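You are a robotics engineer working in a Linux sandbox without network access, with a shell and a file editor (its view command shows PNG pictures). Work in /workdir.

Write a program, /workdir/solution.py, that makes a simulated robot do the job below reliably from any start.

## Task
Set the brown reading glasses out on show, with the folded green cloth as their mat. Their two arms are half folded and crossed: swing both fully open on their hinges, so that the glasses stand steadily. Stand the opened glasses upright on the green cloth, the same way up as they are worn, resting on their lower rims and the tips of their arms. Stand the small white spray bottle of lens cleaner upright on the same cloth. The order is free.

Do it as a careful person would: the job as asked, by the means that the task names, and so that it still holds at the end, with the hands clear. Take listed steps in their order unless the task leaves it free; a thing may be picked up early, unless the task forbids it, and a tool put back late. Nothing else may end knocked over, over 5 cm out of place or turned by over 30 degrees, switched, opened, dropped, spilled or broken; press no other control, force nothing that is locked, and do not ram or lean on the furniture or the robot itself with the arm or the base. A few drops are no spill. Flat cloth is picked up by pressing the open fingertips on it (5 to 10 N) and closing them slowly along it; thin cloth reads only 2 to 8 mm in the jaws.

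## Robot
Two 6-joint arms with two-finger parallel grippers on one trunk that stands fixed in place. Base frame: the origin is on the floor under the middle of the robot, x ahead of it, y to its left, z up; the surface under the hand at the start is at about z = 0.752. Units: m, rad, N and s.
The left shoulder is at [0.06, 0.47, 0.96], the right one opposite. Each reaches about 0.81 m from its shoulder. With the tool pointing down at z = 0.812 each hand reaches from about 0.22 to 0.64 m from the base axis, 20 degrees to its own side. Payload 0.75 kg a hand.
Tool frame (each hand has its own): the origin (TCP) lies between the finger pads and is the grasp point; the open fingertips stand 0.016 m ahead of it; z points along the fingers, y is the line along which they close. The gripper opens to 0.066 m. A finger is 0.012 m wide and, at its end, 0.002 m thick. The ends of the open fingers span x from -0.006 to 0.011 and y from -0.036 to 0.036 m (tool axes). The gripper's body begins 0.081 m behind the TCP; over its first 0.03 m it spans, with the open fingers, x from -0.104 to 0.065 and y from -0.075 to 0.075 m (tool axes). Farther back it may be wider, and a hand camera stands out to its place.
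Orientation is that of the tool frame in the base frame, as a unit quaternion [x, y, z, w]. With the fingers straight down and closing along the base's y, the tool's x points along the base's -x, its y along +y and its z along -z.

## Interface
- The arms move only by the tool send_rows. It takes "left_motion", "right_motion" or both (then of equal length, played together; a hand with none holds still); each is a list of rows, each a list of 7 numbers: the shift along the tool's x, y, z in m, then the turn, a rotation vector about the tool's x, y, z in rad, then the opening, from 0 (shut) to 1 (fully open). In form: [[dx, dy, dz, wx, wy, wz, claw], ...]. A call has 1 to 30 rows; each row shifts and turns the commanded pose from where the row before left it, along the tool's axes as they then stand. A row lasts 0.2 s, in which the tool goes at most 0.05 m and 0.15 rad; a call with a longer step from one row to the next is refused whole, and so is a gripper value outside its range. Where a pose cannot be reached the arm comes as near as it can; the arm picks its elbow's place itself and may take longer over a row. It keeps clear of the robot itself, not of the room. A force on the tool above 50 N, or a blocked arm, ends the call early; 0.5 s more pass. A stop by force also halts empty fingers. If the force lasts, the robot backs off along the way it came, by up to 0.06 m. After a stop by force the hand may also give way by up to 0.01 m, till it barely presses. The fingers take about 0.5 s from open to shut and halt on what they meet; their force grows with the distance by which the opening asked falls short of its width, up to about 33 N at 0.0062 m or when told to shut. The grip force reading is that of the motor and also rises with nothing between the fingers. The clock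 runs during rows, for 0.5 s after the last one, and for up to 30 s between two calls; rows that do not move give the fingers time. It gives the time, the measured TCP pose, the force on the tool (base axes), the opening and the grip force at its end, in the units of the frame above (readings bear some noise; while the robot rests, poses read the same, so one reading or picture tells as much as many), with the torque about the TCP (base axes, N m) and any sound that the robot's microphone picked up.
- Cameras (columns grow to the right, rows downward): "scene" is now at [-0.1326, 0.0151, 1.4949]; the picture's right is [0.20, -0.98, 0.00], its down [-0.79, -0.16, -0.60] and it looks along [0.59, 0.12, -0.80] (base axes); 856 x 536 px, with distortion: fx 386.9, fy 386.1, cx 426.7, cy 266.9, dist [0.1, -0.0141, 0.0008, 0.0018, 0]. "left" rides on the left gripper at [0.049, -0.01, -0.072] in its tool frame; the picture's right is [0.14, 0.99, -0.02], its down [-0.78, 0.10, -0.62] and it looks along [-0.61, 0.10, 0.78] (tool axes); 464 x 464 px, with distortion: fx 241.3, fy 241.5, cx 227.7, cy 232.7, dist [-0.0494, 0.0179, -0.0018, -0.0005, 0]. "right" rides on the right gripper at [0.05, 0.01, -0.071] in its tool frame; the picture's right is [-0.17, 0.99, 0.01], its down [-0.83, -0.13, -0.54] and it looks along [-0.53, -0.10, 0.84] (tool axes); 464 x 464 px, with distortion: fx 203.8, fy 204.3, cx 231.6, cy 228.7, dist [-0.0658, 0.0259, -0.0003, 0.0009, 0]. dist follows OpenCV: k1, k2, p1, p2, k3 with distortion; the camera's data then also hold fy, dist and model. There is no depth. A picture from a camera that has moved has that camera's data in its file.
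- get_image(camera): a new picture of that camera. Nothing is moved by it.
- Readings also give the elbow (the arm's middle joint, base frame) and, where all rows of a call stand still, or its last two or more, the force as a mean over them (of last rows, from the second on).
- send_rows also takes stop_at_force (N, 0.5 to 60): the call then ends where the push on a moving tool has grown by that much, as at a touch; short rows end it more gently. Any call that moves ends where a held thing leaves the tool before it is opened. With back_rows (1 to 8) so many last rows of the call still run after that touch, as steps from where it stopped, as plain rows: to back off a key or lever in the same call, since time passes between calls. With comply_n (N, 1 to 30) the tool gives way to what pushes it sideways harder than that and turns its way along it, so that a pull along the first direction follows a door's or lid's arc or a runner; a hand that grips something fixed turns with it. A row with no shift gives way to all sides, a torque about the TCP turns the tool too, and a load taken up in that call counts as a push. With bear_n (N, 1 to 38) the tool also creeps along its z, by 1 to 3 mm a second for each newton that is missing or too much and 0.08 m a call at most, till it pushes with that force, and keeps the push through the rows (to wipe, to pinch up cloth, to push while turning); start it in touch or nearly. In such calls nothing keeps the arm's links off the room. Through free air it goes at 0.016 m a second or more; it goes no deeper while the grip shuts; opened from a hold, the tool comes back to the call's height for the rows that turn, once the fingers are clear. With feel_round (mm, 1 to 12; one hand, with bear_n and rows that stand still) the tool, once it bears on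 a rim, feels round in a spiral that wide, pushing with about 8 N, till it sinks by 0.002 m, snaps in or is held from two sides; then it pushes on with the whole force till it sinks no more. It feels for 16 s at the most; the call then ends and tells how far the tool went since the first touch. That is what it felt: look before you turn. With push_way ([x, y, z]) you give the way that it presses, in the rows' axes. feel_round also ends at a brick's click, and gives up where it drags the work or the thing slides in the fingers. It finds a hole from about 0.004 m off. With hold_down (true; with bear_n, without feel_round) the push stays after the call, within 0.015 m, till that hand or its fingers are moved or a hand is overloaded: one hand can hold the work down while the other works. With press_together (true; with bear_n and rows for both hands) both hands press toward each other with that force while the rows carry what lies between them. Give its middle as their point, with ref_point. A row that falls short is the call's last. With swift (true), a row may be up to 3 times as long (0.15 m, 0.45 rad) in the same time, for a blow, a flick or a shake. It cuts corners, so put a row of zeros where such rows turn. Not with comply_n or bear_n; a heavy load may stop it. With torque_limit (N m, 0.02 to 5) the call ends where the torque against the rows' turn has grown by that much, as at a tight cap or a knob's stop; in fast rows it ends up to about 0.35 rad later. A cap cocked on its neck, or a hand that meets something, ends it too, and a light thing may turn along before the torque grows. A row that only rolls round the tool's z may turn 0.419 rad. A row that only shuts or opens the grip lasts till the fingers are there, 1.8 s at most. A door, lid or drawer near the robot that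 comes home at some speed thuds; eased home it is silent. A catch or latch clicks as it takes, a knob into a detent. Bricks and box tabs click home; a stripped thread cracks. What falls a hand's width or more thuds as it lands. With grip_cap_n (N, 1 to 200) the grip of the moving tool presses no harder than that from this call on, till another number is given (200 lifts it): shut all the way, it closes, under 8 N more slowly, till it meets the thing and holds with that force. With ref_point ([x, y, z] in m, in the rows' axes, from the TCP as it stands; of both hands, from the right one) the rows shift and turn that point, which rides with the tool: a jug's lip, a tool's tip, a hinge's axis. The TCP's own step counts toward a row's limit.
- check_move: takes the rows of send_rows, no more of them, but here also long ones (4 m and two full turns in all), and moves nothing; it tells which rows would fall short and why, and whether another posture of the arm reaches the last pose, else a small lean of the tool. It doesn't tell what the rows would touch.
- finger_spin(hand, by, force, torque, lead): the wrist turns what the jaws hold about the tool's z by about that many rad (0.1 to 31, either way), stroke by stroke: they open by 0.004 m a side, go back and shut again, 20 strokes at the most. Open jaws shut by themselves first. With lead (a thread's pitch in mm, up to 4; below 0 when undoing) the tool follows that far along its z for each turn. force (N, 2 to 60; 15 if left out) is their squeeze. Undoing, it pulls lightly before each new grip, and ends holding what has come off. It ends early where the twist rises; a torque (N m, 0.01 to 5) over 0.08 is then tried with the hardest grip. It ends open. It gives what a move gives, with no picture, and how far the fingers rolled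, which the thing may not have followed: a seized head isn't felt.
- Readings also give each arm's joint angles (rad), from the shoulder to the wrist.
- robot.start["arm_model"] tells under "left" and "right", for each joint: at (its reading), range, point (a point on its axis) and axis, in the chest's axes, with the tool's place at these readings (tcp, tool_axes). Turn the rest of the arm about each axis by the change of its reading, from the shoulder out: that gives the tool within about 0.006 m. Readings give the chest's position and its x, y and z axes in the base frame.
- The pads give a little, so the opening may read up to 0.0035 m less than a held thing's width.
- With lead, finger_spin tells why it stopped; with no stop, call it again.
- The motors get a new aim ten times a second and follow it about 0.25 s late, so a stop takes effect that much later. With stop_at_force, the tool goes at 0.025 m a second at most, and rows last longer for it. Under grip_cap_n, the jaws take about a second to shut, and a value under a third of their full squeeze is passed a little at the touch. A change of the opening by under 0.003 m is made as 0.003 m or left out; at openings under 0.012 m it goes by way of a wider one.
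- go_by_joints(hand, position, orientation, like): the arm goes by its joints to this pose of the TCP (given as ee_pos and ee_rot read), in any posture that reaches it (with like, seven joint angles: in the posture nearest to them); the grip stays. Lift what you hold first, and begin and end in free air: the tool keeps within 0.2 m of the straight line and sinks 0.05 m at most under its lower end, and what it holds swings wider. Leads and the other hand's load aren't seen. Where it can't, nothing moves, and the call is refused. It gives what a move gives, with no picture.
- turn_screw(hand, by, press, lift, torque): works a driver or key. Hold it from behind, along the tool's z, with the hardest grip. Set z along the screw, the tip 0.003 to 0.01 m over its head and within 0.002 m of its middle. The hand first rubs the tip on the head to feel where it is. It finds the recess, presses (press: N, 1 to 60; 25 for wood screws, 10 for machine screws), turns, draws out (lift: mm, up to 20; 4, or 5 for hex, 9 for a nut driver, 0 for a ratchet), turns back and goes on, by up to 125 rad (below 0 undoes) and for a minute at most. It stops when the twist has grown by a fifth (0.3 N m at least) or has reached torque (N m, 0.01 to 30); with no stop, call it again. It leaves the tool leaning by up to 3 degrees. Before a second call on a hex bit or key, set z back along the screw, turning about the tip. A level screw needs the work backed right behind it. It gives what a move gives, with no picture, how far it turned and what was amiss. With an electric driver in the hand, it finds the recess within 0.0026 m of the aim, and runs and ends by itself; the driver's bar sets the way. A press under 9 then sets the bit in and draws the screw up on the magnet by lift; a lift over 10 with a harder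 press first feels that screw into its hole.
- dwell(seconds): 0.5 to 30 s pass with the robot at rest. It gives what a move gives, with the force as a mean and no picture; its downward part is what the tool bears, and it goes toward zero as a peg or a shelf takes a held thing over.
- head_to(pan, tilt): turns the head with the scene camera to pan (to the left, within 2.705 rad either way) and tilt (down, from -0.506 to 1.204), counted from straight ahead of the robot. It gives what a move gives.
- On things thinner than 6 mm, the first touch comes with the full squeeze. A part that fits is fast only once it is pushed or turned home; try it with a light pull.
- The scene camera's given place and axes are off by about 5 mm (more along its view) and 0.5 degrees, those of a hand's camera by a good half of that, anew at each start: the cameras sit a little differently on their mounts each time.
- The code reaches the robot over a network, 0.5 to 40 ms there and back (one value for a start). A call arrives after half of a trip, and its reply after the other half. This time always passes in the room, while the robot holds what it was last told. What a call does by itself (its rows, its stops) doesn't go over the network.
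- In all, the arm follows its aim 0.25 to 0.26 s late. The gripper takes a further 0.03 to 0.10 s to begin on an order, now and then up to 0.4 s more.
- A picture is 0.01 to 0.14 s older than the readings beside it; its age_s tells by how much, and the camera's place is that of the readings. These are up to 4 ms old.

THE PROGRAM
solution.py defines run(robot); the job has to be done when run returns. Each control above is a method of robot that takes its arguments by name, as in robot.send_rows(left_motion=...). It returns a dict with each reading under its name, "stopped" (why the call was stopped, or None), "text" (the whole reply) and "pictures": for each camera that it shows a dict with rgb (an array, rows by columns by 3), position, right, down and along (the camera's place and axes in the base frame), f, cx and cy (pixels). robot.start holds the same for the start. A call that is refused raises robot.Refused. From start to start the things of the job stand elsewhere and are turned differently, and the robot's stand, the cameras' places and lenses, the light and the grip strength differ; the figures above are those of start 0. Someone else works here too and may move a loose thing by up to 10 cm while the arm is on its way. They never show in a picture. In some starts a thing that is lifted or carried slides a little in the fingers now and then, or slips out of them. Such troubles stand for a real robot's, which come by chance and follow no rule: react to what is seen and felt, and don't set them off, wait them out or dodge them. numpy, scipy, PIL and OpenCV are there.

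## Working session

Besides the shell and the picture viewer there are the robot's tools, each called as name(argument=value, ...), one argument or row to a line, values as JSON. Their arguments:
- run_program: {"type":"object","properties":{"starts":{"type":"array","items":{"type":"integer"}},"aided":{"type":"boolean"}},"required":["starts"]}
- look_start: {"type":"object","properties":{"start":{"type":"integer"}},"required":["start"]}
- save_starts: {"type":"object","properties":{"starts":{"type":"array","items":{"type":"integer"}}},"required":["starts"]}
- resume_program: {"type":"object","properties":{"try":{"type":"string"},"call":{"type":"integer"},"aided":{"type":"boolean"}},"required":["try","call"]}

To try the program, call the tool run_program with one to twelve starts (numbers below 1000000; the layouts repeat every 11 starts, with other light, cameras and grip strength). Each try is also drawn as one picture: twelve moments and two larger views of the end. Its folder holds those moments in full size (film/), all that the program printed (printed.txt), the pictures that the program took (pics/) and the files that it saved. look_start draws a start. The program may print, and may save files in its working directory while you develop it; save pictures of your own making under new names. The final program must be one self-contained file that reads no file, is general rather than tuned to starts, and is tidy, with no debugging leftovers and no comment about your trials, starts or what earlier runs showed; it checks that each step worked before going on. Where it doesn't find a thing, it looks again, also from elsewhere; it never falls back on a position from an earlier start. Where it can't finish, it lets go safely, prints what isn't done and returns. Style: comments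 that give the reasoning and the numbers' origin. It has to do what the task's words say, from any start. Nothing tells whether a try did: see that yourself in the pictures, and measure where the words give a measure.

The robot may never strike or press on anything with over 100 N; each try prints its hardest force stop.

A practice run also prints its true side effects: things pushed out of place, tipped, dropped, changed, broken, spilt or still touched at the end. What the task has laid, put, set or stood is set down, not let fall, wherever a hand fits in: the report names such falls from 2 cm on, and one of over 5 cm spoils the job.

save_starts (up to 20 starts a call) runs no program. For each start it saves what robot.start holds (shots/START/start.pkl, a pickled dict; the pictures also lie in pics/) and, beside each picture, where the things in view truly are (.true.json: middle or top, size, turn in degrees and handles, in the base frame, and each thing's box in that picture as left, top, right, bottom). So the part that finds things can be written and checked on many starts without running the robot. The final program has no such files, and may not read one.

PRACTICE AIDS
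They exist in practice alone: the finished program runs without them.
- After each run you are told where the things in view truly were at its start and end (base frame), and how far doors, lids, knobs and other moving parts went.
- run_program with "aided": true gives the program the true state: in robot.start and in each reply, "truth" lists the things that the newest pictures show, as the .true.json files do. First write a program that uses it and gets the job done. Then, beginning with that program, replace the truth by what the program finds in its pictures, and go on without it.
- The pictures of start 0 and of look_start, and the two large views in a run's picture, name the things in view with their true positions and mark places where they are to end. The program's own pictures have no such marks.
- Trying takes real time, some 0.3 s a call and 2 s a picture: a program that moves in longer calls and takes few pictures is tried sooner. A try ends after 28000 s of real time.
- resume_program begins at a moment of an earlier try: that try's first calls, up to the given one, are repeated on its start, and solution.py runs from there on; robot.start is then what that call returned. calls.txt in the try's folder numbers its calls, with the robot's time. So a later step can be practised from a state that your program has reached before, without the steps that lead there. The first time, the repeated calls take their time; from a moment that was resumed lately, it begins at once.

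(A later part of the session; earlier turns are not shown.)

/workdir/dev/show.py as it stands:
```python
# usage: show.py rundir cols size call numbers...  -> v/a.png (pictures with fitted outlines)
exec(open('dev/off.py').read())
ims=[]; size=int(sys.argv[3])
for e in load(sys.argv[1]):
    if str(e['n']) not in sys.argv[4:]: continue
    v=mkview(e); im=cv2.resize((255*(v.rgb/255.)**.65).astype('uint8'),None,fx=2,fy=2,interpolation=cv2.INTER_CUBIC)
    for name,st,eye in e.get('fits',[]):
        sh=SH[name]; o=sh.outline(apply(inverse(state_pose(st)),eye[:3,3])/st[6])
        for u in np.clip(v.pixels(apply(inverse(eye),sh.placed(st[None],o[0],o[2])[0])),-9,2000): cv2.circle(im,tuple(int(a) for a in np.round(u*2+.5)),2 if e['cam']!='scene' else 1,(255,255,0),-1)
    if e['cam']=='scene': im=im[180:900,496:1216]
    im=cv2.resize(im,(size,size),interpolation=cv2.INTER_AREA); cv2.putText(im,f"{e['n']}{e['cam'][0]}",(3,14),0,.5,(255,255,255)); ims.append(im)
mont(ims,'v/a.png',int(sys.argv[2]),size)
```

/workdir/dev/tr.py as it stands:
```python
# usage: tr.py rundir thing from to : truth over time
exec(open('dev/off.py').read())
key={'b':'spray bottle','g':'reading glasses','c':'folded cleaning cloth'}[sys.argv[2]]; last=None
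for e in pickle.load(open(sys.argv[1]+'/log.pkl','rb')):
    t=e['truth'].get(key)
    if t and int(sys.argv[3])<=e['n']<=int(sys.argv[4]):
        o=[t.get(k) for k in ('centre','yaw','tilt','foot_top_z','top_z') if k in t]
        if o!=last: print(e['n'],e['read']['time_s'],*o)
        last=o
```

run_program(
  starts=[9,4],
  aided=true,
)

```text
start 9: the program ran to its end; ended at 132 s after 73 calls; force stops 0; side effects: spray/cap is still touched; picture: runs/010_start9/film.png
truly, at the start (base frame, m): reading glasses left temple middle [0.471, -0.064, 0.762], turned to 33.8 degrees (shut 84.0, open 0.0); reading glasses right temple middle [0.498, -0.052, 0.762], turned to 41.3 degrees (shut 88.0, open 0.0); reading glasses middle [0.475, 0.01, 0.762], turned -169.0 degrees; folded cleaning cloth middle [0.285, 0.186, 0.748]; spray bottle middle [0.487, 0.153, 0.782], turned -88.0 degrees; spray cap middle [0.487, 0.153, 0.838], turned -88.0 degrees; spray pump middle [0.487, 0.153, 0.79], turned -88.0 degrees; grey sunglasses middle [0.617, 0.253, 0.757], turned -95.0 degrees; blue glasses case middle [0.61, 0.254, 0.75], turned -94.0 degrees; blue glasses case lid middle [0.663, 0.251, 0.788], turned to 100.0 degrees (shut 0.0, open 100.0); cleaner lid middle [0.543, -0.379, 0.832], turned to -0.0 degrees (shut 0.0, open 98.0); lens brush middle [0.593, -0.203, 0.747], turned -72.0 degrees; cleaner start button middle [0.486, -0.444, 0.823], slid to -0.0 (shut 0.0, open 0.002); ultrasonic cleaner middle [0.532, -0.38, 0.781], turned -86.0 degrees
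truly, at the end (base frame, m): reading glasses left temple middle [0.471, -0.064, 0.762], turned to 33.8 degrees (shut 84.0, open 0.0); reading glasses right temple middle [0.498, -0.052, 0.762], turned to 41.3 degrees (shut 88.0, open 0.0); reading glasses middle [0.475, 0.01, 0.762], turned -169.0 degrees; folded cleaning cloth middle [0.285, 0.186, 0.748]; spray bottle middle [0.297, 0.167, 0.815], turned -103.0 degrees; spray pump middle [0.296, 0.168, 0.823], turned -103.0 degrees; spray cap middle [0.294, 0.174, 0.871], turned -103.0 degrees; spray button middle [0.294, 0.174, 0.874], slid to -0.0 (shut 0.0, open 0.004); cleaner start button middle [0.486, -0.444, 0.823], slid to -0.0 (shut 0.0, open 0.002); blue glasses case middle [0.61, 0.254, 0.75], turned -94.0 degrees; grey sunglasses middle [0.617, 0.253, 0.757], turned -95.0 degrees; cleaner lid middle [0.543, -0.379, 0.832], turned to -0.0 degrees (shut 0.0, open 98.0); blue glasses case lid middle [0.663, 0.251, 0.788], turned to 100.0 degrees (shut 0.0, open 100.0); refill cap middle [0.481, -0.63, 0.837], turned -74.0 degrees; ultrasonic cleaner middle [0.532, -0.38, 0.781], turned -86.0 degrees; keyboard middle [0.727, -0.435, 1.027], turned -84.0 degrees
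truly, parts that move: reading glasses left temple turns from 84 (shut) to 0 (open) degrees: 33.8 at the start, 33.8 to 33.8 on the way, 33.8 at the end; reading glasses right temple turns from 88 (shut) to 0 (open) degrees: 41.3 at the start, 41.3 to 41.3 on the way, 41.3 at the end; blue glasses case lid turns from 0 (shut) to 100 (open) degrees: 100 at the start, 100 to 100 on the way, 100 at the end; cleaner lid turns from 0 (shut) to 98 (open) degrees: -0 at the start, -0 to -0 on the way, -0 at the end; cleaner start button slides from 0 (shut) to 2 (open) mm: -0 at the start, -0 to -0 on the way, -0 at the end; thumb stick turns from 0 (shut) to 20 (open) degrees: 0 at the start, 0 to 0 on the way, 0 at the end; grey sunglasses right temple turns from 88 (shut) to 0 (open) degrees: 88.5 at the start, 88.5 to 88.5 on the way, 88.5 at the end; grey sunglasses left temple turns from 84 (shut) to 0 (open) degrees: 83.5 at the start, 83.5 to 83.5 on the way, 83.5 at the end
Traceback (most recent call last):
  File "solution.py", line 1718, in run
    J.must_hold(BOTTLE,hand)
    ~~~~~~~~~~~^^^^^^^^^^^^^
  File "solution.py", line 1444, in must_hold
    return self.check_hold(shape, hand) or self.lookout.lose(shape)
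                                           ~~~~~~~~~~~~~~~~~^^^^^^^
  File "solution.py", line 1291, in lose
    raise Setback(f"the {shape.name}: not where expected")
<run_path>.Setback: the bottle: not where expected

start 4: the program ran to its end; ended at 97 s after 50 calls; force stops 0; side effects: spray tipped; spray/cap on the floor; spray/cap was dropped, not set down; picture: runs/010_start4/film.png
truly, at the start (base frame, m): reading glasses left temple middle [0.576, -0.081, 0.811], turned to 34.7 degrees (shut 84.0, open 0.0); reading glasses right temple middle [0.603, -0.07, 0.811], turned to 40.7 degrees (shut 88.0, open 0.0); reading glasses middle [0.577, -0.009, 0.812], turned -166.0 degrees; folded cleaning cloth middle [0.348, 0.046, 0.798]; spray bottle middle [0.627, 0.13, 0.834], turned -114.0 degrees; spray cap middle [0.627, 0.13, 0.894], turned -114.0 degrees; spray pump middle [0.627, 0.13, 0.842], turned -114.0 degrees
truly, at the end (base frame, m): reading glasses left temple middle [0.576, -0.081, 0.811], turned to 34.7 degrees (shut 84.0, open 0.0); reading glasses right temple middle [0.603, -0.07, 0.811], turned to 40.7 degrees (shut 88.0, open 0.0); reading glasses middle [0.577, -0.009, 0.812], turned -166.0 degrees; folded cleaning cloth middle [0.348, 0.046, 0.798]; cleaner start button middle [0.559, -0.503, 0.878], slid to -0.0 (shut 0.0, open 0.002); cleaner lid middle [0.626, -0.441, 0.887], turned to -0.0 degrees (shut 0.0, open 98.0); lens brush middle [0.663, -0.201, 0.796], turned 31.0 degrees; ultrasonic cleaner middle [0.614, -0.44, 0.834], turned -91.0 degrees; refill cap middle [0.54, -0.719, 0.895], turned -80.0 degrees
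truly, parts that move: reading glasses left temple turns from 84 (shut) to 0 (open) degrees: 34.7 at the start, 34.7 to 34.7 on the way, 34.7 at the end; reading glasses right temple turns from 88 (shut) to 0 (open) degrees: 40.7 at the start, 40.7 to 40.7 on the way, 40.7 at the end; cleaner start button slides from 0 (shut) to 2 (open) mm: -0 at the start, -0 to -0 on the way, -0 at the end; cleaner lid turns from 0 (shut) to 98 (open) degrees: -0 at the start, -0 to -0 on the way, -0 at the end; thumb stick turns from 0 (shut) to 20 (open) degrees: 0 at the start, 0 to 0 on the way, 0 at the end; grey sunglasses left temple turns from 84 (shut) to 0 (open) degrees: 83.5 at the start, 83.5 to 83.5 on the way, 83.5 at the end; blue glasses case lid turns from 0 (shut) to 100 (open) degrees: 100 at the start, 100 to 100 on the way, 100 at the end; lower controller button slides from 0 (shut) to 2 (open) mm: -0 at the start, -0 to -0 on the way, -0 at the end
Traceback (most recent call last):
  File "solution.py", line 1718, in run
    J.must_hold(BOTTLE,hand)
    ~~~~~~~~~~~^^^^^^^^^^^^^
  File "solution.py", line 1444, in must_hold
    return self.check_hold(shape, hand) or self.lookout.lose(shape)
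                                           ~~~~~~~~~~~~~~~~~^^^^^^^
  File "solution.py", line 1291, in lose
    raise Setback(f"the {shape.name}: not where expected")
<run_path>.Setback: the bottle: not where expected
```

```bash
cd /workdir && paste runs/010_start9/exp.txt runs/010_start4/exp.txt | sed 's/foot//g;s/dyaw//g' | column -t -s$'\t'
```

```text
bash: column: command not found
```

```bash
cd /workdir && cat runs/010_start9/exp.txt; echo; cat runs/010_start4/exp.txt; tail -4 runs/010_start9/trace.txt | head -0; grep ':bottle' runs/010_start9/trace.txt | tail -4; python3 dev/tr.py runs/010_start4 b 30 300; python3 dev/tr.py runs/010_start9 b 30 300; tail -9 runs/010_start4/moves.txt | cut -c1-200; python3 dev/show.py runs/010_start4 4 380 36 37 38 39 40 41 42 43 44 45 46 47 48 49 50
```

```text
0 -30 foot [1 -28 18] tilt 20 [13 -15] dyaw 0
0 -15 foot [1 -14 16] tilt 7 [1 -7] dyaw 0
0 0 foot [0 0 17] tilt 5 [2 -5] dyaw 0
0 15 foot [-0 17 17] tilt 3 [-0 -3] dyaw 0
0 30 foot [1 30 17] tilt 4 [1 -4] dyaw 0

0 -30 foot [-2 -28 17] tilt 26 [-9 -24] dyaw 0
0 -15 foot [4 -16 18] tilt 22 [-8 -20] dyaw 0
   #40 l:bottle sup 0.65 seen 0.67 sur 2.0 L0.38 [0.43 0.77 0.71] gaps [28.1 66.0]
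   #48 l:bottle sup 0.78 seen 0.66 sur 1.4 L0.93 [0.72 0.80 0.65] gaps [26.5 66.0]
   #56 l:bottle sup 0.80 seen 0.65 sur 0.9 L1.00 [0.75 0.76 0.69] gaps [23.9 66.0]
   #64 l:bottle sup 0.70 seen 0.70 sur 0.9 L1.00 [0.64 0.71 0.62] gaps [22.1 66.0]
31 66.8 [0.626, 0.132, 0.844] -114.0 1 [0.8, 0.889]
33 71.8 [0.349, 0.05, 0.872] -109.0 2 [0.827, 0.917]
40 81.0 [0.308, 0.018, 0.845] -99.0 26 [0.795, 0.896]
43 85.1 [0.306, 0.026, 0.862] -98.0 25 [0.812, 0.911]
47 91.7 [0.323, 0.025, 0.847] -103.0 22 [0.798, 0.897]
50 96.7 [0.115, -0.039, 0.414] 124.0 161 [0.365, 0.463]
31 64.6 [0.482, 0.155, 0.798] -88.0 1 [0.756, 0.839]
33 68.5 [0.286, 0.188, 0.819] -110.0 6 [0.775, 0.863]
37 75.8 [0.258, 0.216, 0.795] -115.0 20 [0.75, 0.839]
40 80.3 [0.269, 0.222, 0.816] -112.0 14 [0.77, 0.861]
45 87.9 [0.275, 0.203, 0.795] -112.0 7 [0.751, 0.839]
48 92.5 [0.275, 0.206, 0.816] -113.0 6 [0.773, 0.86]
53 100.3 [0.282, 0.188, 0.796] -112.0 5 [0.753, 0.839]
56 105.4 [0.285, 0.19, 0.817] -111.0 4 [0.774, 0.86]
61 113.0 [0.292, 0.173, 0.796] -110.0 3 [0.753, 0.838]
64 117.8 [0.29, 0.174, 0.814] -110.0 2 [0.772, 0.856]
70 126.1 [0.296, 0.161, 0.796] -110.0 4 [0.753, 0.839]
73 131.7 [0.297, 0.167, 0.815] -103.0 7 [0.771, 0.859]
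38 77.5 left 3 [0.3151, -0.0028, 0.8687] [1.351, 0.632, 0.0, 1.538, -1.058, 0.991, 1.908] F [-0.6, -1.5, 5.2] gap 0.032 13.3 other 0.0659
39 81.0 left 12 [0.3141, -0.0031, 0.8664] [1.353, 0.634, 0.0, 1.541, -1.061, 0.988, 1.909] F [-0.9, 6.5, 3.9] gap 0.0659 0.1 other 0.0659
41 84.0 left 7 [0.3138, -0.0031, 0.8664] [1.353, 0.634, 0.0, 1.541, -1.061, 0.988, 1.911] F [0.8, -0.7, 2.2] gap 0.0262 13.1 other 0.0659
42 85.1 left 3 [0.3146, 0.0001, 0.8846] [1.353, 0.604, 0.0, 1.527, -1.03, 1.03, 1.854] F [0.2, 2.6, -8.8] gap 0.0259 12.3 other 0.0659
44 86.9 left 5 [0.3524, 0.0205, 0.8694] [1.133, 0.559, 0.0, 1.484, -0.508, 0.871, 1.381] F [-5.9, 11.3, -2.1] gap 0.0259 12.6 other 0.0659
45 88.0 left 3 [0.3541, 0.0176, 0.8683] [1.131, 0.565, 0.0, 1.477, -0.506, 0.86, 1.381] F [-6.9, 14.9, 2.4] gap 0.0259 12.9 other 0.0659
46 91.7 left 12 [0.3555, 0.0171, 0.8675] [1.131, 0.569, 0.0, 1.477, -0.513, 0.853, 1.388] F [-5.4, 11.8, 2.6] gap 0.0659 0.1 other 0.0659
48 95.5 left 7 [0.3555, 0.0171, 0.8675] [1.131, 0.569, 0.0, 1.477, -0.513, 0.853, 1.388] F [-6.4, 11.4, 0.8] gap 0.0 0.0 other 0.0659
49 96.7 left 3 [0.3542, 0.0197, 0.8843] [1.131, 0.546, 0.0, 1.449, -0.485, 0.92, 1.349] F [-0.6, 1.7, -9.3] gap 0.0 0.2 other 0.0659
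```

View /workdir/v/a.png

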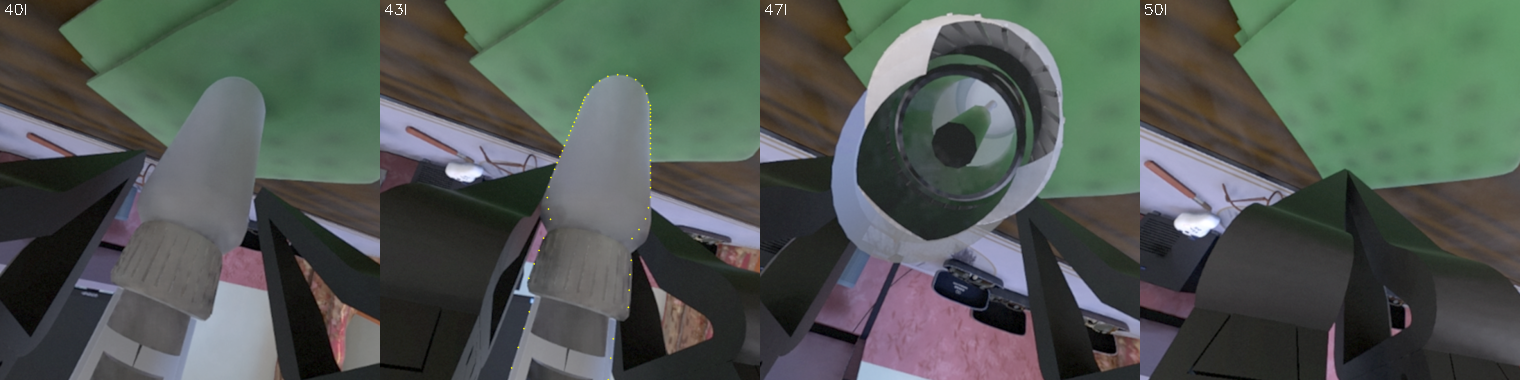

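```bash
cd /workdir && ls dev runs && wc -l dev/p*.py && cat dev/build.sh && cat dev/p1_kin.py dev/p2_body.py
```

```text
dev:
build.sh
cal3.pkl
collect.py
ed.py
err1.pkl
kin0.py
lib0.py
mont.py
off.py
old_p5.py
p1_kin.py
p2_body.py
p3_see.py
p4_arms.py
p5_plan.py
p6_job.py
shape.npy
shape.py
show.py
t1.py
t2.py
t3.py
t4.py
t5.py
t6.py
t7.py
t8.py
tail.py
tr.py

runs:
002_start1
003_start20
003_start24
003_start26
003_start27
003_start29
003_start9
004_start9
005_start9
006_start9
007_start9
008_start9
009_start0
009_start1
009_start2
009_start3
009_start4
009_start5
010_start4
010_start9
  149 dev/p1_kin.py
   44 dev/p2_body.py
  591 dev/p3_see.py
   92 dev/p4_arms.py
  348 dev/p5_plan.py
  401 dev/p6_job.py
 1625 total
#!/bin/bash
cd /workdir; cat dev/p1_kin.py dev/p2_body.py dev/p3_see.py dev/p4_arms.py dev/p5_plan.py dev/p6_job.py > solution.py
[ "$1" = final ] || cat dev/tail.py >> solution.py
python3 -c "import solution"
"""Open the reading glasses and stand them, with the spray bottle, on the green cloth."""
import copy
import itertools

import cv2
import numpy as np
from scipy.linalg import block_diag
from scipy.sparse import csr_matrix
from scipy.sparse.csgraph import dijkstra
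from scipy.spatial import cKDTree
from scipy.spatial.transform import Rotation

# ---------------------------------------------------------------- geometry
# Poses are 4 x 4 matrices in the base frame; lengths are in m, angles in rad.

DEG = np.pi / 180
UP = np.array([0.0, 0.0, 1.0])


def unit(v):
    v = np.asarray(v, float)
    return v / (np.linalg.norm(v, axis=-1, keepdims=True) + 1e-12)


def wrap(angle):
    return (angle + np.pi) % (2 * np.pi) - np.pi


def heading(v):
    return np.arctan2(v[1], v[0])


def rot_x(a):
    c, s = np.cos(a), np.sin(a)
    return np.array([[1, 0, 0], [0, c, -s], [0, s, c]])


def rot_y(a):
    c, s = np.cos(a), np.sin(a)
    return np.array([[c, 0, s], [0, 1, 0], [-s, 0, c]])


def rot_z(a):
    c, s = np.cos(a), np.sin(a)
    return np.array([[c, -s, 0], [s, c, 0], [0, 0, 1]])


def rot_of(vector):
    return cv2.Rodrigues(np.array(vector, float))[0]


def vector_of(rot):
    return Rotation.from_matrix(rot).as_rotvec()


def pose_of(place=(0, 0, 0), rot=None):
    pose = np.eye(4)
    pose[:3, 3] = place
    if rot is not None:
        pose[:3, :3] = rot
    return pose


def nudge(six):
    """The pose for a shift and a rotation vector."""
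    return pose_of(six[:3], rot_of(six[3:6]))


def inverse(pose):
    return pose_of(-pose[:3, :3].T @ pose[:3, 3], pose[:3, :3].T)


def apply(pose, points):
    return np.asarray(points) @ pose[:3, :3].T + pose[:3, 3]


def shifted(pose, by):
    return pose_of(by) @ pose


def backed(pose, distance):
    """The tool drawn back along its fingers."""
    return pose @ pose_of([0, 0, -distance])


def line(start, end, step=0.02, turn=0.1):
    """Poses along the straight way from start (left out) to end."""
    shift, spin = end[:3, 3] - start[:3, 3], vector_of(end[:3, :3] @ start[:3, :3].T)
    count = int(max(np.linalg.norm(shift) / step, np.linalg.norm(spin) / turn)) + 1
    return [pose_of(start[:3, 3] + shift * t, rot_of(spin * t) @ start[:3, :3])
            for t in np.arange(1, count + 1) / count]


def leaning(way, lean, roll=0.0):
    """Tool axes with the fingers leaning from straight down toward the heading `way`.

    At roll 0 the hand's camera is on the underside."""
    return rot_z(way) @ rot_y(np.pi - lean) @ rot_z(roll)


# ---------------------------------------------------------------- the arms' build
# Lengths and ranges are those of robot.start["arm_model"]. The left arm counts its
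# three rolling joints the other way round; with those signs undone both arms are alike.

HANDS = ("left", "right")
OTHER = {"left": "right", "right": "left"}
SHOULDER = {"left": np.array([0.06, 0.47, 0.96]), "right": np.array([0.06, -0.47, 0.96])}
JOINT_SIGNS = {"left": np.array([-1, 1, 1, -1, 1, -1]), "right": np.ones(6)}
UPPER_ARM, FOREARM, WRIST_TO_TCP, ELBOW_CRANK = 0.3058, 0.3, 0.1998, 0.1959
FULL_GAP = 0.066
# The joints' ranges less a margin. The elbow stays short of full stretch and the wrist
# stays bent one way, because rows fall short in the singular postures.
JOINT_LOW = np.array([-2.0, -1.0, 0.55, -2.3, 0.25, -2.93])
JOINT_HIGH = np.array([2.0, 1.17, 2.7, 2.3, 2.1, 2.93])


def links(hand, q):
    """Elbow, wrist and tool pose at the joint angles q."""
    waist = rot_z(q[0])
    elbow = SHOULDER[hand] + waist @ rot_y(q[1] + ELBOW_CRANK)[:, 2] * UPPER_ARM
    forearm = waist @ rot_y(q[1] + q[2])
    wrist = elbow + forearm[:, 2] * FOREARM
    tool = forearm @ rot_z(q[3]) @ rot_y(q[4]) @ rot_z(q[5])
    return elbow, wrist, pose_of(wrist + tool[:, 2] * WRIST_TO_TCP, tool)


def tool_at(hand, q):
    return links(hand, q)[2]


def joints_for(hand, poses):
    """Joint angles for one or many tool poses, elbow up. Out of reach, the elbow comes out stretched."""
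    poses = np.asarray(poses)
    x, y, z = np.moveaxis(poses[..., :3, 3] - WRIST_TO_TCP * poses[..., :3, 2] - SHOULDER[hand], -1, 0)
    span, slope, waist = np.sqrt(x * x + y * y + z * z), np.arctan2(np.hypot(x, y), z), np.arctan2(y, x)
    excess = UPPER_ARM ** 2 - FOREARM ** 2
    upper = slope - np.arccos(np.minimum(1, (span ** 2 + excess) / (2 * UPPER_ARM * span)))
    fore = slope + np.arccos(np.minimum(1, (span ** 2 - excess) / (2 * FOREARM * span)))
    cw, sw, cf, sf = np.cos(waist), np.sin(waist), np.cos(fore), np.sin(fore)
    forearm_axes = np.array([[cw * cf, sw * cf, -sf], [-sw, cw, 0 * cw], [cw * sf, sw * sf, cf]])
    m = np.einsum("ij...,...jk->ik...", forearm_axes, poses[..., :3, :3])
    return np.stack([waist, upper - ELBOW_CRANK, fore - upper + ELBOW_CRANK, np.arctan2(m[1, 2], m[0, 2]),
                     np.arctan2(np.hypot(m[0, 2], m[1, 2]), m[2, 2]), np.arctan2(m[2, 1], -m[2, 0])], axis=-1)


def joint_room(q):
    """How far the tightest joint is from the end of its allowed range."""
    return np.minimum(q - JOINT_LOW, JOINT_HIGH - q).min(axis=-1)


def finger_corners(gap):
    """Corners of the two wedge-shaped fingers in tool axes, as the hand cameras show them."""
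    sections = [(0.017, -0.007, 0.008, 0.003), (-0.055, -0.023, 0.023, 0.033)]  # z, x, x, thickness
    return [np.array([[x, side * (gap / 2 + y), z] for z, low, high, thick in sections
                      for x in (low, high) for y in (0, thick)]) for side in (1, -1)]


def moved_balls(poses, balls):
    """Balls (x, y, z, radius), carried to one or many poses."""
    poses = np.asarray(poses)
    centres = balls[:, :3] @ np.swapaxes(poses[..., :3, :3], -1, -2) + poses[..., None, :3, 3]
    return np.concatenate([centres, np.broadcast_to(balls[:, 3:], centres.shape[:-1] + (1,))], axis=-1)


def hand_balls(poses, gap):
    """Balls that cover a hand: fingers, rail, camera, bracket and wrist."""
    balls = [[0, side * (gap / 2 + y), z, r] for y, z, r in
             ((0.001, 0.007, 0.009), (0.003, -0.02, 0.017), (0.008, -0.055, 0.026)) for side in (1, -1)]
    balls += [[0, side * y, z, r] for y, z, r in ((0.058, -0.095, 0.025), (0.023, -0.1, 0.033)) for side in (1, -1)]
    balls += [[0.052, 0, -0.085, 0.018], [-0.08, 0, -0.11, 0.034], [-0.045, 0, -0.135, 0.025],
              [0, 0, -0.15, 0.042], [0, 0, -0.2, 0.045]]
    return moved_balls(poses, np.array(balls))


FINGER_BALLS = 6  # the first so many of the balls are the fingers'


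def arm_balls(hand, poses, gap):
    """Balls that cover a hand and its forearm."""
    poses = np.asarray(poses)
    q = joints_for(hand, poses)
    waist, fore = q[..., 0], q[..., 1] + q[..., 2]
    along = np.stack([np.cos(waist) * np.sin(fore), np.sin(waist) * np.sin(fore), np.cos(fore), 0 * fore], axis=-1)
    balls = hand_balls(poses, gap)
    return np.concatenate([balls, balls[..., -1:, :] - along[..., None, :] * np.linspace(0.06, FOREARM, 5)[:, None]],
                          axis=-2)


def ball_gap(a, b):
    """The least distance between two sets of balls (or between many pairs of sets)."""
    a, b = a[..., :, None, :], b[..., None, :, :]
    return (np.linalg.norm(a[..., :3] - b[..., :3], axis=-1) - a[..., 3] - b[..., 3]).min(axis=(-1, -2), initial=1.0)
```

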